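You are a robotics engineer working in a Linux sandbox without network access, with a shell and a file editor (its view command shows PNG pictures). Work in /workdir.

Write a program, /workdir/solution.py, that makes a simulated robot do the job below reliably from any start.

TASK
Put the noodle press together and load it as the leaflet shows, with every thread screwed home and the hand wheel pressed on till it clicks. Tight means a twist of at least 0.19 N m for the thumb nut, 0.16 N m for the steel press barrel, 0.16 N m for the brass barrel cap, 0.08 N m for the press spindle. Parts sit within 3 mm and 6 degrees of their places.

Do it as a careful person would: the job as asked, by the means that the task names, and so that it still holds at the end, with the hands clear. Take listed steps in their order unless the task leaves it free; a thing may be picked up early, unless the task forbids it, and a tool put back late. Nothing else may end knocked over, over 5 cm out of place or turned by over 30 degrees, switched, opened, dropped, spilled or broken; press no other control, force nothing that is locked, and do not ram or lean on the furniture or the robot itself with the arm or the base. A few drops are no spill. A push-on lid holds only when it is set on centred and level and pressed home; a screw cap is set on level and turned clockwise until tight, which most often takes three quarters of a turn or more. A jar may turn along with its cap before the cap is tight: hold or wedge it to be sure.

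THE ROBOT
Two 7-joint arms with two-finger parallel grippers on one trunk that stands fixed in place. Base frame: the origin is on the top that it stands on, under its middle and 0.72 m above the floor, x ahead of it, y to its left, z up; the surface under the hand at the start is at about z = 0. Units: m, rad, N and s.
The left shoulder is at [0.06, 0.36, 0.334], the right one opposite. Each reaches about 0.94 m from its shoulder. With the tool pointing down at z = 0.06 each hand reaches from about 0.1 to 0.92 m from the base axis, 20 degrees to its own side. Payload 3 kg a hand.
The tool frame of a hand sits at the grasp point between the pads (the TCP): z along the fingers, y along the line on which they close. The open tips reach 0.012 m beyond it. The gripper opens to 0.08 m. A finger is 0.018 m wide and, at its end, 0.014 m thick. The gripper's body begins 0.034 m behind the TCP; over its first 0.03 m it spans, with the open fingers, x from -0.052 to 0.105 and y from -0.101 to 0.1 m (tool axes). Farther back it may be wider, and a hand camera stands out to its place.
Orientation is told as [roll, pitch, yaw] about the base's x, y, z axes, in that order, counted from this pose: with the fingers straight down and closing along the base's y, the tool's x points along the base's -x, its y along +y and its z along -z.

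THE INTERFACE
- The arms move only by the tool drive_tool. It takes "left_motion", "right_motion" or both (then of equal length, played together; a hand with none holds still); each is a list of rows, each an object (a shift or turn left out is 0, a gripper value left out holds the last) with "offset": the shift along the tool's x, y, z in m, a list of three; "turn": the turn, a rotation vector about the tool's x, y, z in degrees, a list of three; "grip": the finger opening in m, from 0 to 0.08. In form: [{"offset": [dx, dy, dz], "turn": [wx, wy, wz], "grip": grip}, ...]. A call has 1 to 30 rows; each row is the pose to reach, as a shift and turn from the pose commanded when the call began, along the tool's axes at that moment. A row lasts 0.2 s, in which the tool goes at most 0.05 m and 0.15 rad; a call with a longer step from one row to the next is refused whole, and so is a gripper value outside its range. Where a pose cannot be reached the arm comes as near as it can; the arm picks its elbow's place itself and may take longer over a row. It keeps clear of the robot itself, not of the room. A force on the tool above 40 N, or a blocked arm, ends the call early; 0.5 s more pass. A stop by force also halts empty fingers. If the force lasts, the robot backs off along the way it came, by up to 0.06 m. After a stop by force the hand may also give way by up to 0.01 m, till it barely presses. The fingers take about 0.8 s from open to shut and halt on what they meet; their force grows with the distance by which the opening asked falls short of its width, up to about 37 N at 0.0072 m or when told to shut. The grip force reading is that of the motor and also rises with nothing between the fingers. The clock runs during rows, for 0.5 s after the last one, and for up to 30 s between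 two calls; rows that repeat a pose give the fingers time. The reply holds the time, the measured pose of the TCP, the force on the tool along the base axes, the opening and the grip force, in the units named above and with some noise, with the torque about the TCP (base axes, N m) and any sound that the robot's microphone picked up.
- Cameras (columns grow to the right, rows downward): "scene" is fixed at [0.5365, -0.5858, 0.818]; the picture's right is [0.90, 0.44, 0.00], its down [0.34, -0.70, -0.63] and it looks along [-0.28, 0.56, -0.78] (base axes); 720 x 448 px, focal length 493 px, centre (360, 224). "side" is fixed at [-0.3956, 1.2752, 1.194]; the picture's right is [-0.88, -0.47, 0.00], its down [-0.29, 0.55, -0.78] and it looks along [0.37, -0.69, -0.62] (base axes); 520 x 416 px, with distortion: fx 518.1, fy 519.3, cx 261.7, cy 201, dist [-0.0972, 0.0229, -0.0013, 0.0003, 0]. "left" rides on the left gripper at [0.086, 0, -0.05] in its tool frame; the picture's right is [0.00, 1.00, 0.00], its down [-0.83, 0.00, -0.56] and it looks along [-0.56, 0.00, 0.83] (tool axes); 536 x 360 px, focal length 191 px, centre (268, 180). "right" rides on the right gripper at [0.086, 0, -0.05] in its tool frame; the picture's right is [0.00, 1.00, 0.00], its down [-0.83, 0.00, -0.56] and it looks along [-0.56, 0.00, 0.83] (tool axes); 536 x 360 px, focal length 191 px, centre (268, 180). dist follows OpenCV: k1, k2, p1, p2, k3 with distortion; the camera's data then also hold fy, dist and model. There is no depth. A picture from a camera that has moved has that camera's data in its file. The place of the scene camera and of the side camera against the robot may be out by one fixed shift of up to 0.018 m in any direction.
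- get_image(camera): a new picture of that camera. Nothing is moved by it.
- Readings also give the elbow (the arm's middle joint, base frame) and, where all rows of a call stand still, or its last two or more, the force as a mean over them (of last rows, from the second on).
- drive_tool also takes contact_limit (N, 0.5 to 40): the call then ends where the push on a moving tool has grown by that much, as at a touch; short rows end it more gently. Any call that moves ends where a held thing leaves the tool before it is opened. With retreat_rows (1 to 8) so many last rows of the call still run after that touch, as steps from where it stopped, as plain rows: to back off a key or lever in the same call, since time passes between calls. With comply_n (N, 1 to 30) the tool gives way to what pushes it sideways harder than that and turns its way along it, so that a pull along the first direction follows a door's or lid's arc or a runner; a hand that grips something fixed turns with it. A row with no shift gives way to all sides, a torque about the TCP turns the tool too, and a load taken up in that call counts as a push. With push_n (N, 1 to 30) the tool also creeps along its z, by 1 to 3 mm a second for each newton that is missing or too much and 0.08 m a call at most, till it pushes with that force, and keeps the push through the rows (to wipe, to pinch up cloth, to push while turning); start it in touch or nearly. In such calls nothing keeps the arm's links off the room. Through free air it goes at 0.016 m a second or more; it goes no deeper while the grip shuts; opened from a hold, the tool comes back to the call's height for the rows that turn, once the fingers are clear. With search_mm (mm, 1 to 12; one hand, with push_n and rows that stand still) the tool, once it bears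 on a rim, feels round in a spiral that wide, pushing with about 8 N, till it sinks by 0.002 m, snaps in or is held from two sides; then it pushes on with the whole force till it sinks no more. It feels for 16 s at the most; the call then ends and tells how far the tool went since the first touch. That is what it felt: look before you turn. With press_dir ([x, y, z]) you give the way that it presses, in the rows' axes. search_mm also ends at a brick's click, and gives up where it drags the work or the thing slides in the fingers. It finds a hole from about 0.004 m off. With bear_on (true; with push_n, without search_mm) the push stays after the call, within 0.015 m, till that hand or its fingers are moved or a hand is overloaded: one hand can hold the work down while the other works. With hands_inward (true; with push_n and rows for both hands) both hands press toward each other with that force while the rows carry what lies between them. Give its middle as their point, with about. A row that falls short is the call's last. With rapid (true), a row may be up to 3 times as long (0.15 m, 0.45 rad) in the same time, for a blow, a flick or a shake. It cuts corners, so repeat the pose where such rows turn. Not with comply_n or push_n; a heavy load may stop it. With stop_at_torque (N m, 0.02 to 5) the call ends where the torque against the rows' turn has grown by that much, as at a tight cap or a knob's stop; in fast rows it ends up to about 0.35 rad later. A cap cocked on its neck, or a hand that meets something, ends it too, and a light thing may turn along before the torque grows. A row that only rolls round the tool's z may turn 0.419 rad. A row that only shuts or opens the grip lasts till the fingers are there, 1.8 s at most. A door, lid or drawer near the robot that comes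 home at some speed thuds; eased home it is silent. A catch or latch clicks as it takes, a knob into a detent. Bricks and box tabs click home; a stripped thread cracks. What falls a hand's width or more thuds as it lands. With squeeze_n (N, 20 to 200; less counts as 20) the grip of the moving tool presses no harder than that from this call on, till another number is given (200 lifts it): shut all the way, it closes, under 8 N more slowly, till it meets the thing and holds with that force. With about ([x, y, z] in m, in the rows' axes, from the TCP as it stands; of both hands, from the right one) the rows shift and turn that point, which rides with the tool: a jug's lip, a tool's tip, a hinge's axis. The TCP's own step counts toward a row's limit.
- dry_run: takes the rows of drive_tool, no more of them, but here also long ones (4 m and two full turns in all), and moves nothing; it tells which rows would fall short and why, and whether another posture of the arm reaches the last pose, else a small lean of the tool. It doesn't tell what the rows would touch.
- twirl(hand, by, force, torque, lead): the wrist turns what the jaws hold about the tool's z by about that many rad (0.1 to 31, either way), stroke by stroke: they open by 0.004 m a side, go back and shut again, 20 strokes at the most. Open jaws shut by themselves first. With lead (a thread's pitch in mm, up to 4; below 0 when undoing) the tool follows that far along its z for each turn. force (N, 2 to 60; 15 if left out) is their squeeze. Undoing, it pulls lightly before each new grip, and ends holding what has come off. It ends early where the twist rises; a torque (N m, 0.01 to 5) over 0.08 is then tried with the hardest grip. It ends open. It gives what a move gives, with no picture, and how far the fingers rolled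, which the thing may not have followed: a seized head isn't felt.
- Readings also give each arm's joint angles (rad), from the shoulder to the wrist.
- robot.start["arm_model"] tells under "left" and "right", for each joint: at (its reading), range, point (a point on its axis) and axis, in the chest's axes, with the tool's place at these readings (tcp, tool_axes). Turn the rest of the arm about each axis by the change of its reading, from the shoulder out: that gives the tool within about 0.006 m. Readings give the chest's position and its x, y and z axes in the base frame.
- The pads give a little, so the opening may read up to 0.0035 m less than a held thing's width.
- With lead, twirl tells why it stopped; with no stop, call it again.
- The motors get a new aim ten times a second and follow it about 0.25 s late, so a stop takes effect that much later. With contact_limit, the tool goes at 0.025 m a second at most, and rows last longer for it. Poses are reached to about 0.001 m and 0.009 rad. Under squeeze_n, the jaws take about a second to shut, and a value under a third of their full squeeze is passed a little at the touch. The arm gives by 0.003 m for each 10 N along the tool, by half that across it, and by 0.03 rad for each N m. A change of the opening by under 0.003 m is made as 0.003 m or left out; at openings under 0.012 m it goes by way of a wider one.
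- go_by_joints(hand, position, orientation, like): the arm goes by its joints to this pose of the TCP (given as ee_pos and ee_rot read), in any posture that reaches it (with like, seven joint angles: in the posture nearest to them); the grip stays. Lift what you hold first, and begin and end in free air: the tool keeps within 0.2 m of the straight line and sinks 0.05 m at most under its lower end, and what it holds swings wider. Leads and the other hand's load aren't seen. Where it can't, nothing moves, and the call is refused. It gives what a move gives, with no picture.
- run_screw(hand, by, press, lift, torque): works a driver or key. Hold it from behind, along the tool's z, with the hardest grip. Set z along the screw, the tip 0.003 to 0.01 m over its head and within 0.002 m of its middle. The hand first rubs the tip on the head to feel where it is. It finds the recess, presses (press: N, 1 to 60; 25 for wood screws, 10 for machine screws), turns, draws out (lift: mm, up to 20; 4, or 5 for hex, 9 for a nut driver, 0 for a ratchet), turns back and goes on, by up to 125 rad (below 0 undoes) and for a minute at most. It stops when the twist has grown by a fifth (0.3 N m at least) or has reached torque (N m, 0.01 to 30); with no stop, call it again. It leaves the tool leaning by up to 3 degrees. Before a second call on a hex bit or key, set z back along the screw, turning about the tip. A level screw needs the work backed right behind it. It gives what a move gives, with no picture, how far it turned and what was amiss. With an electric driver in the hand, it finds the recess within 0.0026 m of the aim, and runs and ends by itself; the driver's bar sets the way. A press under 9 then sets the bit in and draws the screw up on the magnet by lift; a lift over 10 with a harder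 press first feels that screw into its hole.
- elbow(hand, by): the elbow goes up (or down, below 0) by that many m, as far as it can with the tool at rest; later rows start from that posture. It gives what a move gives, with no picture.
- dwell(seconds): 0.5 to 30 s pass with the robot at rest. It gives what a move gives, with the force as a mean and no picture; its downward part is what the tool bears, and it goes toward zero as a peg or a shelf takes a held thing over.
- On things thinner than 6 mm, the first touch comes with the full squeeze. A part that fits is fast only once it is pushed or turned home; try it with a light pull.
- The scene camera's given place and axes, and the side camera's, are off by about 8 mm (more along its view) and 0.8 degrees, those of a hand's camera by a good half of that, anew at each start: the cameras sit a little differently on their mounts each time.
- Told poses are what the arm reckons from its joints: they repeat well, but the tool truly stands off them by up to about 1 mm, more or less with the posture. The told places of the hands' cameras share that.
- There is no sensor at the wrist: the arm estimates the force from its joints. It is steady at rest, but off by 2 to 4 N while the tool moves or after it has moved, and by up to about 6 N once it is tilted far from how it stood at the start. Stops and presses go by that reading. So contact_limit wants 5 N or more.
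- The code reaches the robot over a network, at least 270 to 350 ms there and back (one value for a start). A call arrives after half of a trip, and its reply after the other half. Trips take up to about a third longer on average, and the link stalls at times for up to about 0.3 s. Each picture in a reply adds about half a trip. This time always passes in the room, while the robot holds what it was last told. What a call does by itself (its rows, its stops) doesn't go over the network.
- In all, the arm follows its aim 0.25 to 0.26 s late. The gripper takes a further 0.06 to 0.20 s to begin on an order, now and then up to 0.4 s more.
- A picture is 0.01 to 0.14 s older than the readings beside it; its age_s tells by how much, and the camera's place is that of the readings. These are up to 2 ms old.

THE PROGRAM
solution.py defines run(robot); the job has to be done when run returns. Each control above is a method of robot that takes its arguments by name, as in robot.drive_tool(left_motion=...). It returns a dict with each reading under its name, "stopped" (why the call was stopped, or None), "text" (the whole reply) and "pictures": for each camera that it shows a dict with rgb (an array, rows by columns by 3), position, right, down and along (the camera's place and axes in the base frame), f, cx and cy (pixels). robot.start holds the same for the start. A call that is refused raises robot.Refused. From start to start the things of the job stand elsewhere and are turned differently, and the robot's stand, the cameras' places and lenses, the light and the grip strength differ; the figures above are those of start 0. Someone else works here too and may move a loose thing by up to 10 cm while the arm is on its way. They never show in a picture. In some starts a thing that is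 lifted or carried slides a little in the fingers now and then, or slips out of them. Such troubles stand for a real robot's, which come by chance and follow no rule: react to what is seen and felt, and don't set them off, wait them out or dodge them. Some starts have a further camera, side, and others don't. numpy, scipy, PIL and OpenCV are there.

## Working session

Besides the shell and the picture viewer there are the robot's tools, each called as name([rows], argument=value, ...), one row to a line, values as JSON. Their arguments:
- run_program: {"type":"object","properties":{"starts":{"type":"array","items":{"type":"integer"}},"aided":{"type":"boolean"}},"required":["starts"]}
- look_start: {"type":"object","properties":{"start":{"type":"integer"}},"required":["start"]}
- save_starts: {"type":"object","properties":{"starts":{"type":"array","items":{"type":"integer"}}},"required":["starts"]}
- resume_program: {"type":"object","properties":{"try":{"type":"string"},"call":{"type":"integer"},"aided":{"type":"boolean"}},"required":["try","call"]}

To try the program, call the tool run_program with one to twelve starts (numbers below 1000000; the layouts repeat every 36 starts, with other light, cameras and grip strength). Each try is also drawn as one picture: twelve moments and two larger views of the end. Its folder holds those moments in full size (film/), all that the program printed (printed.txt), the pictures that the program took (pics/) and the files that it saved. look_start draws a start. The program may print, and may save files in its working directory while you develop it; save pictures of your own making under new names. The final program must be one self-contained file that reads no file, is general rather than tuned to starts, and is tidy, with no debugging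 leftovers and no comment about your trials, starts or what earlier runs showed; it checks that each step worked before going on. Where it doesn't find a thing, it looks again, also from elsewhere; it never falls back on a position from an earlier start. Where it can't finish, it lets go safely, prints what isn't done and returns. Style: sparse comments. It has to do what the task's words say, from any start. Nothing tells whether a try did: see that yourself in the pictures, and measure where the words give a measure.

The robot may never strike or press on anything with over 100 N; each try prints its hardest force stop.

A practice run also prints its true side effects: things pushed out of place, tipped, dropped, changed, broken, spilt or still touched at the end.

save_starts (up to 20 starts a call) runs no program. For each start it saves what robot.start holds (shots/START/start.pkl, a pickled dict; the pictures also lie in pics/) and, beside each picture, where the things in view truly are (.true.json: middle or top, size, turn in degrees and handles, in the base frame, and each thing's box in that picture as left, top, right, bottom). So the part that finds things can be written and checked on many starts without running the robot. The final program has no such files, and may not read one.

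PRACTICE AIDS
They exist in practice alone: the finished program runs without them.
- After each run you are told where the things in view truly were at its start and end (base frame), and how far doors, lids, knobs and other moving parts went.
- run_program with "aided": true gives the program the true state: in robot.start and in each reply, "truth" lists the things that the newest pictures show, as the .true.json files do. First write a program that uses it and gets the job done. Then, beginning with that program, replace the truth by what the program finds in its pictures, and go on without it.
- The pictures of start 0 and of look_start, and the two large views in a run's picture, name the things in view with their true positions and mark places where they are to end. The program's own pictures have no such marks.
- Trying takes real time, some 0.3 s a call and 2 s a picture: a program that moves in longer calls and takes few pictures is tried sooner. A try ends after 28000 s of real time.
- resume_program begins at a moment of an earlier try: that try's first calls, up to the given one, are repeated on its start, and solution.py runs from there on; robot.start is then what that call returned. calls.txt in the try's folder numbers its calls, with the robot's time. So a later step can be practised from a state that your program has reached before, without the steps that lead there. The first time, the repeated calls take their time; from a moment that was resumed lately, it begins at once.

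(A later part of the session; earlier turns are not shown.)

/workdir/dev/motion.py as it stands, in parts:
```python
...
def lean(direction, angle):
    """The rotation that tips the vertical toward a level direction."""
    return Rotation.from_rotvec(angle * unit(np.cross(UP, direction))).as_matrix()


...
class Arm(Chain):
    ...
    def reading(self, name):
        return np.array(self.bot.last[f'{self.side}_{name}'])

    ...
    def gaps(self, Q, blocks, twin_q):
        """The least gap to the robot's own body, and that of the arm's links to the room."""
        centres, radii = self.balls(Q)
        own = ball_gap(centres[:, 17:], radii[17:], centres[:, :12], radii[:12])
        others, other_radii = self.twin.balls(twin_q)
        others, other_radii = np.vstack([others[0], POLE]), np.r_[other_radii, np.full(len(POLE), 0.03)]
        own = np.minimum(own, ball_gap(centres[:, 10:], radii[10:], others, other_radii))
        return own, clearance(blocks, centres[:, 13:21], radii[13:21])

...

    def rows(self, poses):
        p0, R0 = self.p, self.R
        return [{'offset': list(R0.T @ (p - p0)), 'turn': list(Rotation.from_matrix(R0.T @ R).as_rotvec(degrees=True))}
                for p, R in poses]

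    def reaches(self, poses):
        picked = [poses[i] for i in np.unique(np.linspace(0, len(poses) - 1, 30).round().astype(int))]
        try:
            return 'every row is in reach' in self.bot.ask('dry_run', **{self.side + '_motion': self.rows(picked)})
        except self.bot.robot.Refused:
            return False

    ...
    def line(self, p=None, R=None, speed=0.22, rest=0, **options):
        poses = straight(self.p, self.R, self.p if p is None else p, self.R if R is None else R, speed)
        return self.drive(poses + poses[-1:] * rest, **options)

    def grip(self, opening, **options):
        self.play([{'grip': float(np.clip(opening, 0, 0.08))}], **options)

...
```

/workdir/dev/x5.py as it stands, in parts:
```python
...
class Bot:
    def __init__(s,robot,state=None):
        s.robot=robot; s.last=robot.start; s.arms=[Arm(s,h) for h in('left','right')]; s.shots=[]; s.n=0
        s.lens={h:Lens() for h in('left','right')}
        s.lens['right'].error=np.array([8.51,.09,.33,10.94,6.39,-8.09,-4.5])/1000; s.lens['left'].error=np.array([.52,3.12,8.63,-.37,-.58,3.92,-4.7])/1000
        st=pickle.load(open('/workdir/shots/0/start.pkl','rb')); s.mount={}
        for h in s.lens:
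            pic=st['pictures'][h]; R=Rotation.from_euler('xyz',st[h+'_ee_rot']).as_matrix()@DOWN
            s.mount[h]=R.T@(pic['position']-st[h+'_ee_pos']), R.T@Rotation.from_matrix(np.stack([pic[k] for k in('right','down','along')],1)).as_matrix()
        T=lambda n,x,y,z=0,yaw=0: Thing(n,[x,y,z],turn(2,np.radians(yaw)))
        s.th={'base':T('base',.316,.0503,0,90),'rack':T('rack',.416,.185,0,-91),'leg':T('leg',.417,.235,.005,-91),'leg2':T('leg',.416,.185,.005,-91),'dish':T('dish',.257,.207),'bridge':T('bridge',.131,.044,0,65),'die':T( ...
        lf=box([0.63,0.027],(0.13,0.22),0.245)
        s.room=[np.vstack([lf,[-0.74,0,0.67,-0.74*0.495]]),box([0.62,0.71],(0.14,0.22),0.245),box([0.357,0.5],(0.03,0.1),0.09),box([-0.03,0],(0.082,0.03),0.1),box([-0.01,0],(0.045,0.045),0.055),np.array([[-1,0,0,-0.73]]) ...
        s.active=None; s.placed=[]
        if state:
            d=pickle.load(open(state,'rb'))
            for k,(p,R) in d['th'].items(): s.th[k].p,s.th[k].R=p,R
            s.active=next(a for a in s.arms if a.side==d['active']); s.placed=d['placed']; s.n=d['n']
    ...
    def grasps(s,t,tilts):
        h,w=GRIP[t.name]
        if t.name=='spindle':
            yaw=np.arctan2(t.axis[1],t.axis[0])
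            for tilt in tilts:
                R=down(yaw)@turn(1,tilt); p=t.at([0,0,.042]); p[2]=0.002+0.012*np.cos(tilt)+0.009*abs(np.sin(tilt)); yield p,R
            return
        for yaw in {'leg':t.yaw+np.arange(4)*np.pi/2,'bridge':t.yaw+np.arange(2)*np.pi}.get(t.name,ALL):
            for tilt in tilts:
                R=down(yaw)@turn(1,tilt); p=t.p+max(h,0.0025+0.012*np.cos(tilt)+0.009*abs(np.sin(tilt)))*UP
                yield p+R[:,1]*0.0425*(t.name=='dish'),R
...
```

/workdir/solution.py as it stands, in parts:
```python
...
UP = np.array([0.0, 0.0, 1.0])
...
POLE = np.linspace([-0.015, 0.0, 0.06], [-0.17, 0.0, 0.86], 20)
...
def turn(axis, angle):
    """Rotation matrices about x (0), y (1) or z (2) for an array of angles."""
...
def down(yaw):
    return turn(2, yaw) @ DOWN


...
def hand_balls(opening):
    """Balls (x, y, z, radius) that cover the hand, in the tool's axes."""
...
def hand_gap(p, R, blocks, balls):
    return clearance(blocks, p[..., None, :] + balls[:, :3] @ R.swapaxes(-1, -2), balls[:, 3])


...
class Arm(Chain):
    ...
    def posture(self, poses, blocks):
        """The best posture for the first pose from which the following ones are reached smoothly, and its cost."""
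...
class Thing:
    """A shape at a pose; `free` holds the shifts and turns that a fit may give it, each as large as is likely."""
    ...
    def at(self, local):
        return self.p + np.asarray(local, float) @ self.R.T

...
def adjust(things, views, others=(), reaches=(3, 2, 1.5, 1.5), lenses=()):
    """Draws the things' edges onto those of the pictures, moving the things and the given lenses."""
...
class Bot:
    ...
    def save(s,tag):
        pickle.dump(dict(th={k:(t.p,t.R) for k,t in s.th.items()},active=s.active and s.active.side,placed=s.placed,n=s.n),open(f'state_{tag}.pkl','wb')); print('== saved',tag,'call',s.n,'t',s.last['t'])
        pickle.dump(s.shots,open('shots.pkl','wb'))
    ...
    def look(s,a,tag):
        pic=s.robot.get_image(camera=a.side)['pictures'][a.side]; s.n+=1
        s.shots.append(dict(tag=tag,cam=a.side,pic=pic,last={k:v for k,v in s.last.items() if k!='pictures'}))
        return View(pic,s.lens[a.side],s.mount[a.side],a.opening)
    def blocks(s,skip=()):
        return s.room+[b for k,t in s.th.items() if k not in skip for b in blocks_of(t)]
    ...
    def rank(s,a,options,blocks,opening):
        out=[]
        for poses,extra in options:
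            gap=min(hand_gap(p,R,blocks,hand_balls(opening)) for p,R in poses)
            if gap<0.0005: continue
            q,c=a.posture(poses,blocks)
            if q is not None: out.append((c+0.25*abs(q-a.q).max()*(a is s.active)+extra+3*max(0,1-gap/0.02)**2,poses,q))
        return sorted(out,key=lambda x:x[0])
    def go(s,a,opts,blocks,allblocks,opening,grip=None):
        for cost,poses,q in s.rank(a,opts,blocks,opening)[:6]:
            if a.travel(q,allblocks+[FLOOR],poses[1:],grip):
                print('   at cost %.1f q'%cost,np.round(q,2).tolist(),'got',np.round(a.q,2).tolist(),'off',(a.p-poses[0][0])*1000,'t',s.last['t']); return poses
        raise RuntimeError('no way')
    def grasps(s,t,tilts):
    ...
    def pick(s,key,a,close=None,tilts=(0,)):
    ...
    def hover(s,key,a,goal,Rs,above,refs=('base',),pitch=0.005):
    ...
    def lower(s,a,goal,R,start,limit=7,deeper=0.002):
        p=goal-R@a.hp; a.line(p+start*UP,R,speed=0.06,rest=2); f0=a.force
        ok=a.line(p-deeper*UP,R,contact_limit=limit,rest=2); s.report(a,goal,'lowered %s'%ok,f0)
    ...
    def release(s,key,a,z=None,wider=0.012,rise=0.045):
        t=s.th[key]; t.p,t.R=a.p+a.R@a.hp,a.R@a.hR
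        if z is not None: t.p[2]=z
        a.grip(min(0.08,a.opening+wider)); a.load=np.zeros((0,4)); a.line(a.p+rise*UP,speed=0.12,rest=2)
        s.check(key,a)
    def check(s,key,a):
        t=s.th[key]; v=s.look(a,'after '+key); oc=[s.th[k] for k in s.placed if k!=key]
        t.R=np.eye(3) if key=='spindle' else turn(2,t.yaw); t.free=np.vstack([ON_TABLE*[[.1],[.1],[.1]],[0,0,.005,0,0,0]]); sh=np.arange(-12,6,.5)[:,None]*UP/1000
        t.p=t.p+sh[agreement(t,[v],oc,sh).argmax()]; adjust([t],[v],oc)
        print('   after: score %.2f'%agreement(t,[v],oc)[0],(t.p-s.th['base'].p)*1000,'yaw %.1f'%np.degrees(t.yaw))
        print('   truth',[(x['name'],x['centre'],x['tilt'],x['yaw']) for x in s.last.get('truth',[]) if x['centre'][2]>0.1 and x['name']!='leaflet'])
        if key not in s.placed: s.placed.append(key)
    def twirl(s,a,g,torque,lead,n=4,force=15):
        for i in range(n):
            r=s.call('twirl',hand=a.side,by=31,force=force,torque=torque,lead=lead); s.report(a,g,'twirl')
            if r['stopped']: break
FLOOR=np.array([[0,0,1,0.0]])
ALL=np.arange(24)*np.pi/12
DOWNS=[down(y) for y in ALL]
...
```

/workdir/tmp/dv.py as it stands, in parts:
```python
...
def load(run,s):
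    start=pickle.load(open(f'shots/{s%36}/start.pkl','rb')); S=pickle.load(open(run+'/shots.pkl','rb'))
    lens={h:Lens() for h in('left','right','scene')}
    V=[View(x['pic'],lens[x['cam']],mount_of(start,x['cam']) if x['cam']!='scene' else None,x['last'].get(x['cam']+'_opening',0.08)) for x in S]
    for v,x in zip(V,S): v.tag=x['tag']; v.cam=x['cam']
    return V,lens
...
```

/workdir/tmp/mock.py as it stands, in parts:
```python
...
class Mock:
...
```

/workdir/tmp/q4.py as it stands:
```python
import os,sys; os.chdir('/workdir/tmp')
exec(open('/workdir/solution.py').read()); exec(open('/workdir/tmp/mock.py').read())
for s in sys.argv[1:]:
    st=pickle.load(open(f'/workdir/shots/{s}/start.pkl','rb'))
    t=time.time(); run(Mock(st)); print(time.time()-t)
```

```bash
cd /workdir; python3 - <<'EOF'
s=open('dev/motion.py').read()
s=s.replace("np.r_[other_radii, np.full(len(POLE), 0.03)]","np.r_[other_radii + 0.028, np.full(len(POLE), 0.04)]")
old=s[s.index("    def rows(self, poses):"):s.index("    def reaches")]
new='''    def rows(self, poses):
        p0, R0, twist, rows = self.p, self.R, np.zeros(3), []
        for p, R in poses:
            short = Rotation.from_matrix(R0.T @ R).as_rotvec()
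            long = short * (1 - 2 * np.pi / max(np.linalg.norm(short), 1e-9))
            twist = min(short, long, key=lambda way: np.linalg.norm(way - twist))
            rows.append({'offset': list(R0.T @ (p - p0)), 'turn': list(np.degrees(twist))})
        return rows

'''
s=s.replace(old,new)
open('dev/motion.py','w').write(s)
EOF
cat > dev/x5run.py <<'EOF'
def soft(a):
    for w in (0.035,0.032,0.029):
        a.grip(w); a.line(rest=2); f=a.reading('gripper_force'); print('   soft',w,a.opening,f)
        if f>1.5: break
def upright(a,yaws=ALL):
    return [turn(2,y)@a.hR.T for y in yaws]
def run(robot):
    b=Bot(robot,'/workdir/runs/011_start0/state_barrel2.pkl'); L,Rr=b.arms; B=b.th['base']; a=Rr
    k='dough'; b.pick(k,a,close=soft,tilts=(0,0.3,0.5,0.7)); g=B.at([0,0,.131]); R=b.hover(k,a,g,upright(a),0.045,refs=('base','barrel')); b.lower(a,g,R,0.026,5,0); b.release(k,a,z=0.092); b.save(k)
    k='piston'; b.pick(k,a); g=B.at([0,0,.136]); R=b.hover(k,a,g,DOWNS,0.04,refs=('base','barrel')); b.lower(a,g,R,0.019,5,0); b.release(k,a,z=0.128); b.save(k)
    k='cap'; b.pick(k,a); g=B.at([0,0,.140]); R=b.hover(k,a,g,DOWNS,0.035,refs=('base','barrel')); b.lower(a,g,R,0.015,6)
    b.twirl(a,g,0.26,1.5); b.release(k,a); b.save(k)
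    k='spindle'; b.pick(k,L,tilts=(0.52,0.65,0.78)); a=L; g=b.th['cap'].at([0,0,0.016]); g[:2]=B.p[:2]
    R=b.hover(k,a,g,upright(a),0.04,refs=('cap',),pitch=0.03); t=b.th[k]
    ax=R@a.hR[:,2]; R=lean(ax*[-1,-1,0],np.arccos(ax[2]))@R if ax[2]<0.99999 else R
    b.lower(a,g,R,0.016,5); b.save('spindle_in'); b.look(a,'in')
    a.grip(a.opening+0.012); b.look(a,'in2'); t.p,t.R=a.p+a.R@a.hp,a.R@a.hR; a.load=np.zeros((0,4)); a.line(a.p-0.05*a.R[:,2],speed=0.08,rest=2); b.check(k,a); b.save(k)
EOF
cat dev/{kin,motion,vision,shapes,x5,x5run}.py > solution.py
python3 - <<'EOF'
import pickle
d=pickle.load(open('/workdir/runs/011_start0/state_barrel2.pkl','rb')); print(d['active'],d['placed'],d['n'])
EOF
tail -5 runs/011_start0/calls.txt; sed -n 208,216p runs/011_start0/calls.txt | cut -c1-200; python3 tmp/q4.py 0 2>&1 | tail -40
```

```text
left ['dish', 'leg2', 'leg', 'bridge', 'nut2', 'nut', 'die', 'ring', 'barrel'] 213
218 741.2 s dry_run
219 741.5 s dry_run
220 742.0 s dry_run
221 742.7 s dry_run
222 743.0 s dry_run
208 719.4 s get_image
209 722.1 s drive_tool
210 735.6 s twirl
211 736.8 s drive_tool
212 738.4 s drive_tool
213 738.7 s get_image
214 739.5 s dry_run
215 739.9 s dry_run
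216 740.2 s dry_run
   held: score 0.00 shift [ 0. -0.  0.] turn [ 0. -0. -0.] opening 29.0 yaw 60
   ref base score 0.00 [-0.  0.  0.] -0.0
   ref barrel score 0.00 [ 0. -0.  0.] 0.0
    lowered True part at [  0.   0. 131.] force [0. 0. 0.] torque [0.0, 0.0, 0.0] open 29.0 q7 -0.15 t 29.75
   after: score 0.00 [ 0.  0. 80.] yaw -15.0
   truth []
== saved dough call 240 t 32.45
   at cost 0.5 q [0.64, 0.26, 0.05, 2.54, -0.04, 0.34, 0.45] got [1.63, 0.42, -0.83, 2.5, 0.74, 0.46, -0.1] off [0. 0. 0.] t 37.800000000000004
pick piston right score 0.00 [410.  -74.9   0. ] yaw 15
   gripped 24.0 force 0.0 [0. 0. 0.] [0. 0. 0.]
   at cost 0.6 q [1.22, 0.01, -0.2, 2.43, 0.0, 0.7, -0.3] got [2.62, -0.23, -1.61, 2.42, -0.34, 0.74, -0.05] off [-0.  0.  0.] t 49.2
   held: score 0.00 shift [-0. -0. -0.] turn [0. 0. 0.] opening 24.0 yaw 75
   ref base score 0.00 [-0. -0.  0.] -0.0
   ref barrel score 0.00 [-0.  0.  0.] 0.0
    lowered True part at [  0.   0. 136.] force [0. 0. 0.] torque [0.0, 0.0, 0.0] open 24.0 q7 0.10 t 53.75000000000001
   after: score 0.00 [  0.   0. 116.] yaw 60.0
   truth []
== saved piston call 261 t 56.45
   at cost 2.0 q [0.74, 0.04, -0.01, 3.0, 0.0, 0.09, 1.25] got [1.24, 0.05, -0.44, 3.0, 0.22, 0.1, 1.1] off [-0. -0. -0.] t 63.0
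pick cap right score 0.00 [ 284.1 -161.6    0. ] yaw -30
   gripped 24.0 force 0.0 [0. 0. 0.] [ 0.  0. -0.]
   at cost 0.3 q [0.98, 0.03, 0.03, 2.44, -0.0, 0.67, 0.75] got [0.98, 0.03, 0.03, 2.44, -0.0, 0.67, 0.75] off [-0.  0.  0.] t 75.60000000000001
   held: score 0.00 shift [-0. -0. -0.] turn [-0.  0. -0.] opening 24.0 yaw 15
   ref base score 0.00 [-0. -0.  0.] 0.0
   ref barrel score 0.00 [0. 0. 0.] 0.0
    lowered True part at [  0.   0. 138.] force [0. 0. 0.] torque [0.0, 0.0, 0.0] open 24.0 q7 0.75 t 80.15000000000002
    twirl torque []
    twirl part at [  0.   0. 138.] force [0. 0. 0.] torque [0.0, 0.0, 0.0] open 24.0 q7 0.75 t 80.15000000000002
   after: score 0.00 [  0.  -0. 126.] yaw 45.0
   truth []
== saved cap call 283 t 82.85000000000002
   dry short
Traceback (most recent call last):
  File "/workdir/tmp/q4.py", line 5, in <module>
    t=time.time(); run(Mock(st)); print(time.time()-t)
                   ~~~^^^^^^^^^^
  File "<string>", line 738, in run
  File "<string>", line 677, in pick
  File "<string>", line 663, in go
RuntimeError: no way
```

```bash
cd /workdir; cat > dev/x5run.py <<'EOF'
def soft(a):
    for w in (0.035,0.032,0.029):
        a.grip(w); a.line(rest=2); f=a.reading('gripper_force'); print('   soft',w,a.opening,f)
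        if f>1.5: break
def upright(a,yaws=ALL):
    return [turn(2,y)@a.hR.T for y in yaws]
def run(robot):
    b=Bot(robot,'/workdir/runs/011_start0/state_barrel2.pkl'); L,Rr=b.arms; B=b.th['base']; a=Rr
    k='dough'; b.pick(k,a,close=soft,tilts=(0,0.3,0.5,0.7)); g=B.at([0,0,.131]); R=b.hover(k,a,g,upright(a),0.045,refs=('base','barrel')); b.lower(a,g,R,0.026,5,0); b.release(k,a,z=0.092); b.save(k)
    k='piston'; b.pick(k,a); g=B.at([0,0,.136]); R=b.hover(k,a,g,DOWNS,0.04,refs=('base','barrel')); b.lower(a,g,R,0.019,5,0); b.release(k,a,z=0.128); b.save(k)
    k='cap'; b.pick(k,a); g=B.at([0,0,.140]); R=b.hover(k,a,g,DOWNS,0.035,refs=('base','barrel')); b.lower(a,g,R,0.015,6)
    b.twirl(a,g,0.26,1.5); b.release(k,a); b.save(k)
    k='spindle'; t=b.th[k]; b.pick(k,a,tilts=(0,-0.2)); R=turn(2,np.radians(-90-168))@a.R; p=np.r_[0.36,-0.16,a.p[2]-0.035]
    b.go(a,[([(p+0.04*UP,R),(p,R)],0)],b.blocks([k]),b.blocks([k]),0.04); a.line(p+0.005*UP,R); a.line(p,R,contact_limit=6,rest=1)
    t.p,t.R=a.p+a.R@a.hp,a.R@a.hR; a.grip(0.045); a.load=np.zeros((0,4)); a.line(a.p+0.05*UP); b.save('relay')
    b.pick(k,a,tilts=(0.75,)); g=b.th['cap'].at([0,0,0.016]); g[:2]=B.p[:2]
    R=b.hover(k,a,g,upright(a),0.04,refs=('cap',),pitch=0.03)
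    ax=R@a.hR[:,2]; R=lean(ax*[-1,-1,0],np.arccos(ax[2]))@R if ax[2]<0.99999 else R
    b.lower(a,g,R,0.016,5,0.012); b.save('spindle_in'); b.look(a,'in')
    a.grip(a.opening+0.012); b.look(a,'in2'); t.p,t.R=a.p+a.R@a.hp,a.R@a.hR; a.load=np.zeros((0,4)); a.line(a.p-0.05*a.R[:,2],speed=0.08,rest=2); b.check(k,a); b.save(k)
EOF
cat dev/{kin,motion,vision,shapes,x5,x5run}.py > solution.py;  python3 tmp/q4.py 0 2>&1 | tail -22
```

```text
== saved piston call 261 t 56.45
   at cost 2.0 q [0.74, 0.04, -0.01, 3.0, 0.0, 0.09, 1.25] got [1.24, 0.05, -0.44, 3.0, 0.22, 0.1, 1.1] off [-0. -0. -0.] t 63.0
pick cap right score 0.00 [ 284.1 -161.6    0. ] yaw -30
   gripped 24.0 force 0.0 [0. 0. 0.] [ 0.  0. -0.]
   at cost 0.3 q [0.98, 0.03, 0.03, 2.44, -0.0, 0.67, 0.75] got [0.98, 0.03, 0.03, 2.44, -0.0, 0.67, 0.75] off [-0.  0.  0.] t 75.60000000000001
   held: score 0.00 shift [-0. -0. -0.] turn [-0.  0. -0.] opening 24.0 yaw 15
   ref base score 0.00 [-0. -0.  0.] 0.0
   ref barrel score 0.00 [0. 0. 0.] 0.0
    lowered True part at [  0.   0. 138.] force [0. 0. 0.] torque [0.0, 0.0, 0.0] open 24.0 q7 0.75 t 80.15000000000002
    twirl torque []
    twirl part at [  0.   0. 138.] force [0. 0. 0.] torque [0.0, 0.0, 0.0] open 24.0 q7 0.75 t 80.15000000000002
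   after: score 0.00 [  0.  -0. 126.] yaw 45.0
   truth []
== saved cap call 283 t 82.85000000000002
Traceback (most recent call last):
  File "/workdir/tmp/q4.py", line 5, in <module>
    t=time.time(); run(Mock(st)); print(time.time()-t)
                   ~~~^^^^^^^^^^
  File "<string>", line 738, in run
  File "<string>", line 677, in pick
  File "<string>", line 663, in go
RuntimeError: no way
```

```bash
cd /workdir; python3 - <<'EOF'
s=open('dev/x5.py').read()
s=s.replace("""                R=down(yaw)@turn(1,tilt); p=t.at([0,0,.042])""","""                R=down(yaw+np.pi*(tilt<0))@turn(1,abs(tilt)); p=t.at([0,0,.042])""")
open('dev/x5.py','w').write(s)
s=open('dev/x5run.py').read()
s=s.replace("b.pick(k,a,tilts=(0,-0.2)); R=turn(2,np.radians(-90-168))@a.R; p=np.r_[0.36,-0.16,a.p[2]-0.035]","a=L; b.pick(k,a,tilts=(-0.5,-0.6,-0.7,-0.8)); R=turn(2,np.radians(-90-168))@a.R; p=np.r_[0.36,-0.16,a.p[2]-0.035]")
s=s.replace("b.pick(k,a,tilts=(0.75,))","a=Rr; b.pick(k,a,tilts=(0.75,))")
open('dev/x5run.py','w').write(s)
EOF
cat dev/{kin,motion,vision,shapes,x5,x5run}.py > solution.py;  python3 tmp/q4.py 0 2>&1 | tail -22
```

```text
   at cost 2.0 q [0.74, 0.04, -0.01, 3.0, 0.0, 0.09, 1.25] got [1.24, 0.05, -0.44, 3.0, 0.22, 0.1, 1.1] off [-0. -0. -0.] t 63.0
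pick cap right score 0.00 [ 284.1 -161.6    0. ] yaw -30
   gripped 24.0 force 0.0 [0. 0. 0.] [ 0.  0. -0.]
   at cost 0.3 q [0.98, 0.03, 0.03, 2.44, -0.0, 0.67, 0.75] got [0.98, 0.03, 0.03, 2.44, -0.0, 0.67, 0.75] off [-0.  0.  0.] t 75.60000000000001
   held: score 0.00 shift [-0. -0. -0.] turn [-0.  0. -0.] opening 24.0 yaw 15
   ref base score 0.00 [-0. -0.  0.] 0.0
   ref barrel score 0.00 [0. 0. 0.] 0.0
    lowered True part at [  0.   0. 138.] force [0. 0. 0.] torque [0.0, 0.0, 0.0] open 24.0 q7 0.75 t 80.15000000000002
    twirl torque []
    twirl part at [  0.   0. 138.] force [0. 0. 0.] torque [0.0, 0.0, 0.0] open 24.0 q7 0.75 t 80.15000000000002
   after: score 0.00 [  0.  -0. 126.] yaw 45.0
   truth []
== saved cap call 283 t 82.85000000000002
   dry short
Traceback (most recent call last):
  File "/workdir/tmp/q4.py", line 5, in <module>
    t=time.time(); run(Mock(st)); print(time.time()-t)
                   ~~~^^^^^^^^^^
  File "<string>", line 738, in run
  File "<string>", line 677, in pick
  File "<string>", line 663, in go
RuntimeError: no way
```

resume_program(try="011_start0", call=213, aided=true)

```text
start 0: the program crashed; ended at 930 s after 75 calls; force stops 1, the hardest at 55 N; side effects: none; picture: runs/013_start0/film.png
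truly, at the start (base frame, m): press leg middle [0.416, 0.234, 0.048], turned -91.0 degrees; press leg middle [0.415, 0.184, 0.048], turned -91.0 degrees; green catch dish middle [0.257, 0.207, 0.011], turned 97.0 degrees; blue press bridge middle [0.131, 0.044, 0.01], turned 65.0 degrees; pierced brass die middle [0.132, 0.192, 0.004], turned -177.0 degrees; red seal ring middle [0.177, -0.137, 0.004], turned 112.0 degrees; rice dough plug middle [0.09, -0.206, 0.017], turned -176.0 degrees; wooden piston middle [0.411, -0.071, 0.011], turned 120.0 degrees; thumb nut middle [0.377, 0.338, 0.008], turned -34.0 degrees; thumb nut middle [0.353, 0.281, 0.008], turned -72.0 degrees; steel press barrel middle [0.35, -0.34, 0.032], turned -34.0 degrees; brass barrel cap middle [0.285, -0.158, 0.013], turned 107.0 degrees; press spindle middle [0.221, 0.336, 0.011], turned -13.0 degrees; black hand wheel middle [0.41, -0.235, 0.009], turned -149.0 degrees; leaflet middle [0.61, 0.027, 0.121], turned -87.0 degrees; pan support middle [0.357, 0.463, 0.048], turned 0.0 degrees
truly, at the end (base frame, m): press leg middle [0.315, 0.118, 0.053], turned -92.0 degrees; press leg middle [0.315, -0.018, 0.053], turned -91.0 degrees; green catch dish middle [0.257, 0.207, 0.011], turned 97.0 degrees; blue press bridge middle [0.316, 0.051, 0.084], turned 91.0 degrees; red seal ring middle [0.178, -0.138, 0.004], turned 108.0 degrees; rice dough plug middle [0.316, 0.05, 0.109], turned 154.0 degrees; wooden piston middle [0.316, 0.051, 0.137], turned 116.0 degrees; thumb nut middle [0.315, -0.018, 0.091], turned -110.0 degrees; thumb nut middle [0.315, 0.118, 0.091], turned -55.0 degrees; steel press barrel middle [0.316, 0.051, 0.118], turned -93.0 degrees; brass barrel cap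 middle [0.316, 0.051, 0.153], turned 153.0 degrees; press spindle middle [0.221, 0.336, 0.011], turned -13.0 degrees; black hand wheel middle [0.41, -0.235, 0.009], turned -149.0 degrees; pan support middle [0.357, 0.551, 0.048], turned 0.0 degrees; burner frame middle [0.326, 0.72, 0.023], turned -90.0 degrees; pan support middle [0.357, 0.507, 0.048], turned 0.0 degrees
801.2
   after: score 0.28 [  0.9   0.4 133.5] yaw -0.1
   truth [('rice dough plug', [0.316, 0.05, 0.109], 0, 154.0), ('wooden piston', [0.317, 0.051, 0.142], 20, 115.0), ('steel press barrel', [0.316, 0.051, 0.118], 0, -93.0)]
== saved piston call 261 t 804.1
   at cost 1.8 q [0.74, 0.04, -0.01, 3.0, 0.0, 0.09, 1.25] got [-0.1, 0.07, 0.71, 2.99, -0.42, 0.11, 1.55] off [0.4 0.8 0.1] t 810.1
pick cap right score 0.65 [ 286.8 -158.9    0. ] yaw -30
   gripped 53.6 force 37.0 [ 0.3 -0.3  1.2] [ 0.7 -0.1 -0.2]
   at cost 0.4 q [0.96, 0.03, 0.05, 2.44, -0.0, 0.67, 0.75] got [0.56, 0.04, 0.45, 2.44, -0.04, 0.68, 0.78] off [-0.3 -0.4 -0.9] t 827.2
   held: score 0.51 shift [ 0.4 -0.4  0. ] turn [ 0.  -0.1 -0. ] opening 53.6 yaw 15
   ref base score 0.38 [-0.5 -0.3  0. ] -0.1
   ref barrel score 0.60 [-0.  -1.2  0. ] 0.0
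    drive_tool stopped in row 2 (right hand): the force on the tool changed by as much as was asked; the commanded  []
    lowered False part at [  0.1  -0.1 144.3] force [ 0.7 -1.8 -0.6] torque [0.03, 0.05, 0.14] open 53.6 q7 0.82 t 832.4
    twirl  ['fingers rolled: 16.581', 'strokes: 6']
    twirl part at [ -1.    0.9 139.5] force [ 0.2 -0.1  0. ] torque [0.05, -0.01, 0.1] open 68.7 q7 1.67 t 893.2
    twirl the twist at the wrist rose to the torque asked for ['fingers rolled: 1.937', 'strokes: 3']
    twirl part at [ -0.1  -1.  138.5] force [-0.3 -0.2  1.1] torque [0.0, -0.08, 0.05] open 68.7 q7 -0.10 t 918.1
   after: score 0.56 [  0.2   0.1 140.2] yaw 98.9
   truth [('rice dough plug', [0.316, 0.05, 0.109], 0, 154.0), ('wooden piston', [0.316, 0.051, 0.137], 0, 116.0), ('steel press barrel', [0.316, 0.051, 0.118], 0, -93.0), ('brass barrel cap', [0.316, 0.051, 0.153], 0, 153.0)]
== saved cap call 284 t 920.9
Traceback (most recent call last):
  File "solution.py", line 738, in run
    k='spindle'; t=b.th[k]; a=L; b.pick(k,a,tilts=(-0.5,-0.6,-0.7,-0.8)); R=turn(2,np.radians(-90-168))@a.R; p=np.r_[0.36,-0.16,a.p[2]-0.035]
                                 ~~~~~~^^^^^^^^^^^^^^^^^^^^^^^^^^^^^^^^^
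  File "solution.py", line 677, in pick
    poses=s.go(a,[([(p+0.05*UP,R),(p,R)],0) for p,R in s.grasps(t,tilts)],s.blocks([key]),s.blocks(),op,op)
  File "solution.py", line 663, in go
    raise RuntimeError('no way')
RuntimeError: no way
```

```bash
cd /workdir; cat runs/013_start0/printed.txt | cut -c1-330 | head -60; sed -n 214,290p runs/013_start0/calls.txt | awk '{printf "%s | ", $0}'; ls runs/013_start0/pics
```

```text
   at cost 2.3 q [1.24, -0.08, 0.12, 3.0, 0.05, 0.92, 0.0] got [0.25, -0.18, 1.2, 2.99, 0.28, 0.94, -0.17] off [ 0.6  0.4 -0.4] t 752.0
pick dough right score 0.58 [  90.2 -207.     0. ] yaw 75
   soft 0.035 0.0354 0.1
   soft 0.032 0.0307 2.2
   gripped 30.7 force 2.2 [0.7 0.5 1.4] [-0.  -0.   0.4]
   at cost 0.5 q [0.92, 0.38, 0.05, 1.86, 0.1, 1.6, 0.15] got [0.23, 0.52, 0.83, 1.86, -0.16, 1.6, 0.39] off [-0.6 -0.2  0.6] t 769.3
   held: score 0.31 shift [-1.2  0.7  0.2] turn [-0.  -0.1  0. ] opening 30.7 yaw 45
   ref base score 0.46 [0.3 0.1 0. ] -0.0
   ref barrel score 0.57 [-0.1 -1.7  0. ] 0.0
    lowered True part at [ -0.9   0.  131.2] force [ 0.6 -0.7 -1.1] torque [0.07, 0.21, 0.14] open 30.7 q7 0.40 t 775.2
   after: score 0.48 [-0.7  0.  84.6] yaw -30.1
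   truth [('rice dough plug', [0.315, 0.05, 0.109], 0, 154.0), ('steel press barrel', [0.316, 0.051, 0.118], 0, -93.0)]
== saved dough call 240 t 778.0
   at cost 0.5 q [0.64, 0.26, 0.05, 2.54, -0.04, 0.34, 0.45] got [0.05, 0.32, 0.56, 2.52, -0.46, 0.38, 0.76] off [-0.1  0.6 -0.5] t 783.9
pick piston right score 0.57 [412.5 -71.7   0. ] yaw 15
   gripped 14.5 force 36.3 [-0.5 -1.1  2. ] [-0.2 -0.  -0.1]
   at cost 0.5 q [0.87, 0.01, 0.15, 2.43, -0.0, 0.7, 0.75] got [0.08, 0.01, 0.94, 2.44, -0.01, 0.7, 0.76] off [-0.2 -0.4 -0.2] t 796.1
   held: score 0.41 shift [-0.8 -0.4 -0.3] turn [-0.   0.1  0. ] opening 14.5 yaw 15
   ref base score 0.37 [-0.2 -0.2  0. ] 0.2
   ref barrel score 0.60 [-0.1 -1.3  0. ] 0.0
    drive_tool stopped in row 1 (right hand): the force on the tool changed by as much as was asked; the commanded  []
    lowered False part at [  0.7   1.3 148. ] force [0.7 0.  0.2] torque [0.1, 0.09, 0.05] open 14.5 q7 0.86 t 801.2
   after: score 0.28 [  0.9   0.4 133.5] yaw -0.1
   truth [('rice dough plug', [0.316, 0.05, 0.109], 0, 154.0), ('wooden piston', [0.317, 0.051, 0.142], 20, 115.0), ('steel press barrel', [0.316, 0.051, 0.118], 0, -93.0)]
== saved piston call 261 t 804.1
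   at cost 1.8 q [0.74, 0.04, -0.01, 3.0, 0.0, 0.09, 1.25] got [-0.1, 0.07, 0.71, 2.99, -0.42, 0.11, 1.55] off [0.4 0.8 0.1] t 810.1
pick cap right score 0.65 [ 286.8 -158.9    0. ] yaw -30
   gripped 53.6 force 37.0 [ 0.3 -0.3  1.2] [ 0.7 -0.1 -0.2]
   at cost 0.4 q [0.96, 0.03, 0.05, 2.44, -0.0, 0.67, 0.75] got [0.56, 0.04, 0.45, 2.44, -0.04, 0.68, 0.78] off [-0.3 -0.4 -0.9] t 827.2
   held: score 0.51 shift [ 0.4 -0.4  0. ] turn [ 0.  -0.1 -0. ] opening 53.6 yaw 15
   ref base score 0.38 [-0.5 -0.3  0. ] -0.1
   ref barrel score 0.60 [-0.  -1.2  0. ] 0.0
    drive_tool stopped in row 2 (right hand): the force on the tool changed by as much as was asked; the commanded  []
    lowered False part at [  0.1  -0.1 144.3] force [ 0.7 -1.8 -0.6] torque [0.03, 0.05, 0.14] open 53.6 q7 0.82 t 832.4
    twirl  ['fingers rolled: 16.581', 'strokes: 6']
    twirl part at [ -1.    0.9 139.5] force [ 0.2 -0.1  0. ] torque [0.05, -0.01, 0.1] open 68.7 q7 1.67 t 893.2
    twirl the twist at the wrist rose to the torque asked for ['fingers rolled: 1.937', 'strokes: 3']
    twirl part at [ -0.1  -1.  138.5] force [-0.3 -0.2  1.1] torque [0.0, -0.08, 0.05] open 68.7 q7 -0.10 t 918.1
   after: score 0.56 [  0.2   0.1 140.2] yaw 98.9
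   truth [('rice dough plug', [0.316, 0.05, 0.109], 0, 154.0), ('wooden piston', [0.316, 0.051, 0.137], 0, 116.0), ('steel press barrel', [0.316, 0.051, 0.118], 0, -93.0), ('brass barrel cap', [0.316, 0.051, 0.153], 0, 153.0)]
== saved cap call 284 t 920.9
Traceback (most recent call last):
  File "solution.py", line 738, in run
    k='spindle'; t=b.th[k]; a=L; b.pick(k,a,tilts=(-0.5,-0.6,-0.7,-0.8)); R=turn(2,np.radians(-90-168))@a.R; p=np.r_[0.36,-0.16,a.p[2]-0.035]
                                 ~~~~~~^^^^^^^^^^^^^^^^^^^^^^^^^^^^^^^^^
  File "solution.py", line 677, in pick
    poses=s.go(a,[([(p+0.05*UP,R),(p,R)],0) for p,R in s.grasps(t,tilts)],s.blocks([key]),s.blocks(),op,op)
  File "solution.py", line 663, in go
    raise RuntimeError('no way')
RuntimeError: no way
214 737.5 s dry_run | 215 742.3 s drive_tool | 216 744.7 s drive_tool | 217 745.7 s drive_tool | 218 746.2 s dry_run | 219 751.0 s drive_tool | 220 752.0 s drive_tool | 221 753.4 s drive_tool | 222 753.7 s get_image | 223 755.1 s drive_tool | 224 756.9 s drive_tool | 225 758.3 s drive_tool | 226 759.7 s drive_tool | 227 761.2 s drive_tool | 228 762.6 s drive_tool | 229 763.8 s drive_tool | 230 764.2 s dry_run | 231 765.3 s drive_tool | 232 768.3 s drive_tool | 233 769.3 s drive_tool | 234 770.8 s drive_tool | 235 771.1 s get_image | 236 772.9 s drive_tool | 237 775.2 s drive_tool | 238 776.4 s drive_tool | 239 778.0 s drive_tool | 240 778.3 s get_image | 241 778.9 s dry_run | 242 779.9 s drive_tool | 243 782.4 s drive_tool | 244 783.9 s drive_tool | 245 785.2 s drive_tool | 246 785.5 s get_image | 247 786.9 s drive_tool | 248 788.7 s drive_tool | 249 790.1 s drive_tool | 250 791.3 s drive_tool | 251 791.7 s dry_run | 252 793.0 s drive_tool | 253 794.9 s drive_tool | 254 796.1 s drive_tool | 255 797.5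 s drive_tool | 256 797.8 s get_image | 257 799.7 s drive_tool | 258 801.2 s drive_tool | 259 802.5 s drive_tool | 260 804.1 s drive_tool | 261 804.4 s get_image | 262 805.1 s dry_run | 263 806.1 s drive_tool | 264 808.6 s drive_tool | 265 810.1 s drive_tool | 266 811.5 s drive_tool | 267 811.8 s get_image | 268 813.1 s drive_tool | 269 815.0 s drive_tool | 270 816.9 s drive_tool | 271 818.2 s drive_tool | 272 818.6 s dry_run | 273 821.6 s drive_tool | 274 825.6 s drive_tool | 275 827.2 s drive_tool | 276 828.6 s drive_tool | 277 828.9 s get_image | 278 830.8 s drive_tool | 279 832.4 s drive_tool | 280 893.2 s twirl | 281 918.1 s twirl | 282 919.3 s drive_tool | 283 920.9 s drive_tool | 284 921.2 s get_image | 285 921.7 s dry_run | 286 922.7 s drive_tool | 287 928.3 s drive_tool | 288 929.5 s drive_tool | 251_left.json
251_left.png
260_right.json
260_right.png
273_right.json
273_right.png
279_right.json
279_right.png
285_right.json
285_right.png
295_right.json
295_right.png
300_right.json
300_right.png
306_right.json
306_right.png
317_right.json
317_right.png
325_right.json
325_right.png
```

View /workdir/runs/013_start0/film.png

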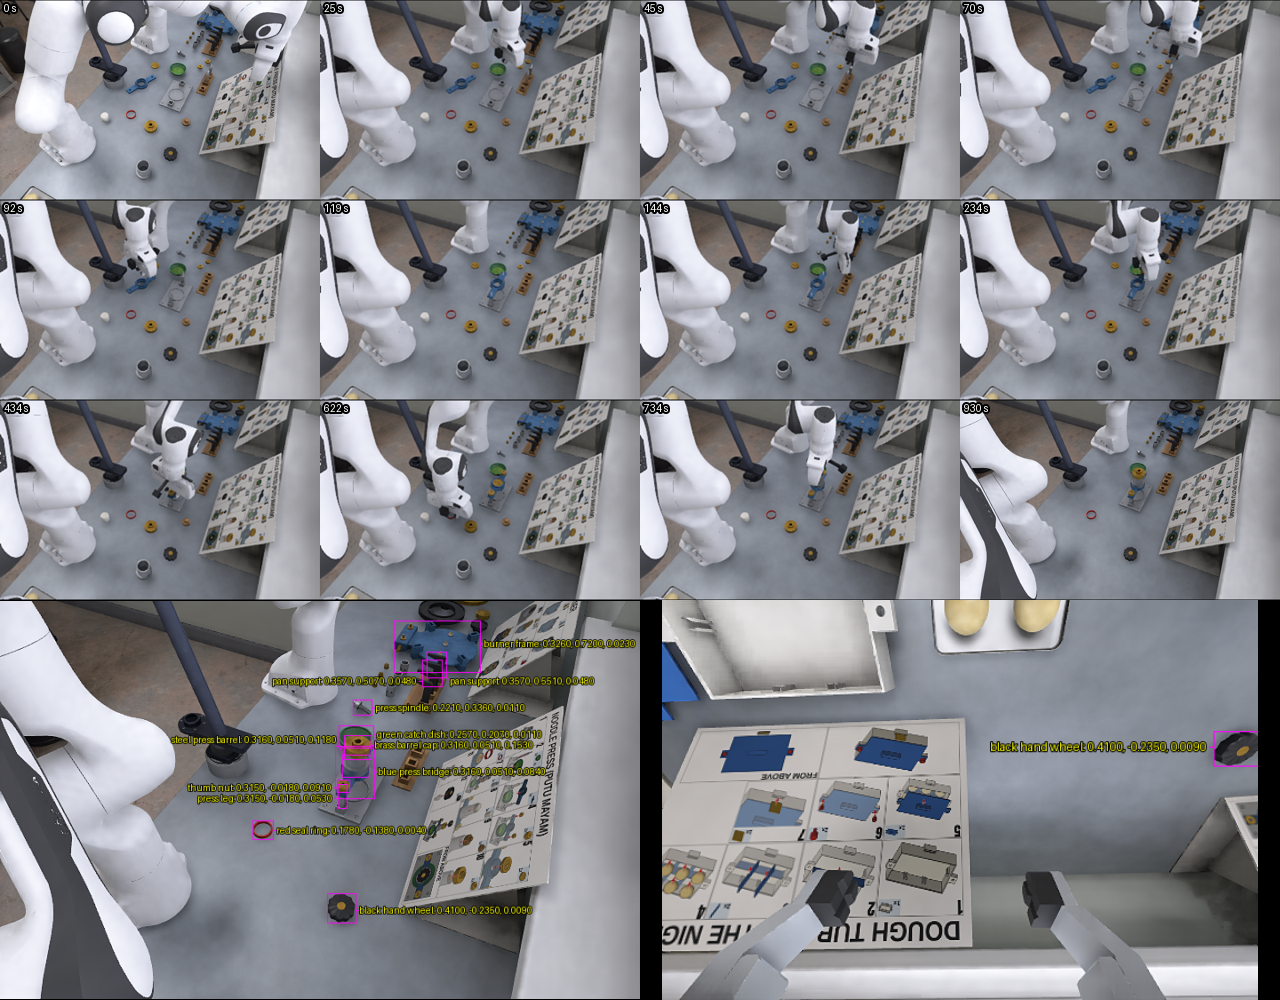

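```bash
cd /workdir
cat > tmp/r4.py <<'EOF'
import os,sys; os.chdir('/workdir/tmp')
exec(open('/workdir/solution.py').read()); exec(open('/workdir/tmp/mock.py').read())
st=pickle.load(open('/workdir/shots/0/start.pkl','rb'))
b=Bot(Mock(st),'/workdir/runs/013_start0/state_cap.pkl'); t=b.th['spindle']; bl=b.blocks(['spindle'])
for a in b.arms:
  for flip in (0,1):
    for roll in (-.3,0,.3):
      out=[]
      for tilt in (-.3,-.15,0,.15,.3,.45,.6,.75):
        R=down(np.arctan2(t.axis[1],t.axis[0])+np.pi*flip)@turn(1,tilt)@turn(0,roll); p=t.at([0,0,.042]); p[2]=0.017
        q,c=a.posture([(p+.05*UP,R),(p,R)],bl); out.append('%4.1f/%3.0f'%(c,1000*hand_gap(p,R,bl+[FLOOR],hand_balls(.04))))
      print(a.side,flip,roll,out)
EOF
python3 tmp/r4.py
```

```text
left 0 -0.3 [' inf/ -3', ' inf/ -3', ' inf/ -3', ' inf/ -3', ' inf/ -3', ' inf/ -3', ' inf/ -3', ' inf/ -2']
left 0 0 [' inf/  4', ' inf/  4', ' inf/  5', ' inf/  4', ' inf/  4', ' inf/  4', ' inf/  4', ' inf/  4']
left 0 0.3 [' inf/ -3', ' inf/ -3', ' inf/ -3', ' inf/ -3', ' inf/ -3', ' inf/ -3', ' inf/ -3', ' inf/ -2']
left 1 -0.3 [' inf/ -3', ' inf/ -3', ' inf/ -3', ' inf/ -3', ' inf/ -3', ' inf/ -3', ' inf/ -3', ' 1.5/ -2']
left 1 0 [' inf/  4', ' inf/  4', ' inf/  5', ' inf/  4', ' inf/  4', ' inf/  4', ' inf/  4', ' 1.5/ -4']
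left 1 0.3 [' inf/ -3', ' inf/ -3', ' inf/ -3', ' inf/ -3', ' inf/ -3', ' 7.4/ -3', ' 4.8/ -3', ' inf/-15']
right 0 -0.3 [' inf/ -3', ' inf/ -3', ' inf/ -3', ' inf/ -3', ' inf/ -3', ' inf/ -3', ' inf/ -3', ' inf/ -2']
right 0 0 [' inf/  4', ' inf/  4', ' inf/  5', ' inf/  4', ' inf/  4', ' inf/  4', ' inf/  4', ' inf/  4']
right 0 0.3 [' 2.1/ -3', ' inf/ -3', ' inf/ -3', ' inf/ -3', ' inf/ -3', ' inf/ -3', ' inf/ -3', ' inf/ -2']
right 1 -0.3 [' inf/ -3', ' inf/ -3', ' inf/ -3', ' inf/ -3', ' inf/ -3', ' inf/ -3', ' inf/ -3', ' inf/ -2']
right 1 0 [' inf/  4', ' inf/  4', ' inf/  5', ' inf/  4', ' inf/  4', ' inf/  4', ' inf/  4', ' 3.8/ -4']
right 1 0.3 [' inf/ -3', ' inf/ -3', ' inf/ -3', ' inf/ -3', ' inf/ -3', ' inf/ -3', ' inf/ -3', ' inf/-15']
```

```bash
cd /workdir; sed -i 's/box(\[0.357,0.5\],(0.03,0.1),0.09)/box([0.357,0.52],(0.03,0.07),0.09)/' dev/x5.py; cat > dev/x5run.py <<'EOF'
def upright(a,yaws=ALL):
    return [turn(2,y)@a.hR.T for y in yaws]
def run(robot):
    b=Bot(robot,'/workdir/runs/013_start0/state_cap.pkl'); L,Rr=b.arms; B=b.th['base']; b.n=284
    k='spindle'; t=b.th[k]; a=L; b.pick(k,a,tilts=(-0.7,-0.75,-0.8)); R=turn(2,np.radians(-90-168))@a.R; p=np.r_[0.36,-0.16,a.p[2]-0.035]
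    b.go(a,[([(p+0.04*UP,turn(2,y)@R),(p,turn(2,y)@R)],0) for y in (-.5,-.25,0,.25,.5)],b.blocks([k]),b.blocks([k]),0.04); R=a.R; a.line(p+0.005*UP,R); a.line(p,R,contact_limit=6,rest=1)
    t.p,t.R=a.p+a.R@a.hp,a.R@a.hR; a.grip(0.045); a.load=np.zeros((0,4)); a.line(a.p+0.05*UP); b.save('relay')
    a=Rr; b.pick(k,a,tilts=(0.75,)); g=b.th['cap'].at([0,0,0.016]); g[:2]=B.p[:2]
    R=b.hover(k,a,g,upright(a),0.04,refs=('cap',),pitch=0.03)
    ax=R@a.hR[:,2]; R=lean(ax*[-1,-1,0],np.arccos(ax[2]))@R if ax[2]<0.99999 else R
    c=Thing('cap',b.th['cap'].p); v=b.look(a,'again'); adjust([c],[v],[t]); g[:2]=c.p[:2]
    b.lower(a,g,R,0.016,5,0.012); b.save('spindle_in'); b.look(a,'in')
    a.grip(a.opening+0.012); b.look(a,'in2'); t.p,t.R=a.p+a.R@a.hp,a.R@a.hR; a.load=np.zeros((0,4)); a.line(a.p-0.05*a.R[:,2],speed=0.08,rest=2); b.check(k,a); b.save(k)
EOF
cat dev/{kin,motion,vision,shapes,x5,x5run}.py > solution.py;  python3 tmp/q4.py 0 2>&1 | tail -22
```

```text
   at cost 1.0 q [0.03, 0.07, 0.13, 2.94, -0.05, 0.94, 0.0] got [-0.52, 0.09, 0.65, 2.94, -0.12, 0.94, 0.05] off [-0.  0. -0.] t 12.05
pick spindle left score 0.00 [248.3 328.1   5.2] yaw -12
   gripped 24.0 force 0.1 [0. 0. 0.] [0. 0. 0.]
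Traceback (most recent call last):
  File "/workdir/tmp/q4.py", line 5, in <module>
    t=time.time(); run(Mock(st)); print(time.time()-t)
                   ~~~^^^^^^^^^^
  File "<string>", line 731, in run
  File "<string>", line 663, in go
RuntimeError: no way
```

```bash
cd /workdir; python3 - <<'EOF'
s=open('dev/x5run.py').read()
old=s[s.index("R=turn(2,np.radians(-90-168))"):s.index("a.line(p+0.005*UP,R)")]
new='''z=a.p[2]-0.035; opts=[]; bl=b.blocks([k])
    for xy in ((0.3,-0.12),(0.2,0.0),(0.33,-0.2),(0.2,0.1)):
        for y in ALL:
            p=np.r_[xy,z]; R=turn(2,y)@a.R; c=Thing(k,p+R@a.hp,R@a.hR); second=b.rank(Rr,[([(p2+.05*UP,R2),(p2,R2)],0) for p2,R2 in b.grasps(c,(0.75,))],bl,0.045)
            if second: opts.append(([(p+0.04*UP,R),(p,R)],second[0][0]))
    p,R=b.go(a,opts,bl,bl,0.04)[1]; '''
s=s.replace(old,new)
open('dev/x5run.py','w').write(s)
EOF
cat dev/{kin,motion,vision,shapes,x5,x5run}.py > solution.py;  python3 tmp/q4.py 0 2>&1 | tail -22
```

```text
   at cost 1.0 q [0.03, 0.07, 0.13, 2.94, -0.05, 0.94, 0.0] got [-0.52, 0.09, 0.65, 2.94, -0.12, 0.94, 0.05] off [-0.  0. -0.] t 12.05
pick spindle left score 0.00 [248.3 328.1   5.2] yaw -12
   gripped 24.0 force 0.1 [0. 0. 0.] [0. 0. 0.]
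   at cost 2.5 q [1.67, 0.7, -0.5, 2.01, -1.32, 0.4, -0.8] got [1.67, 0.7, -0.5, 2.01, -1.32, 0.4, -0.8] off [-0. -0.  0.] t 28.699999999999996
== saved relay call 306 t 33.3
   dry short
   at cost 0.8 q [0.33, 0.28, 0.02, 2.54, 0.43, 1.03, 0.2] got [0.33, 0.28, 0.02, 2.54, 0.43, 1.03, 0.2] off [-0.  0. -0.] t 51.05
pick spindle right score 0.00 [ 289.5 -195.4    5.2] yaw -12
   gripped 24.0 force 0.0 [0. 0. 0.] [ 0.  0. -0.]
   at cost 0.9 q [0.98, 0.32, -0.01, 1.86, 0.11, 1.6, -3.0] got [0.98, 0.32, -0.01, 1.86, 0.11, 1.6, -3.0] off [ 0. -0. -0.] t 67.25
   held: score 0.00 shift [ 0. -0. -0.] turn [-0. -0.  0.] opening 24.0 yaw -135
   ref cap score 0.00 [-0.  0.  0.] 0.0
    lowered True part at [  0.    0.  144.2] force [0. 0. 0.] torque [0.0, 0.0, 0.0] open 24.0 q7 -3.00 t 72.0
== saved spindle_in call 331 t 72.0
   after: score 0.00 [  0.2   0.1 132.2] yaw -0.0
   truth []
== saved spindle call 336 t 75.1
1.6683104038238525
```

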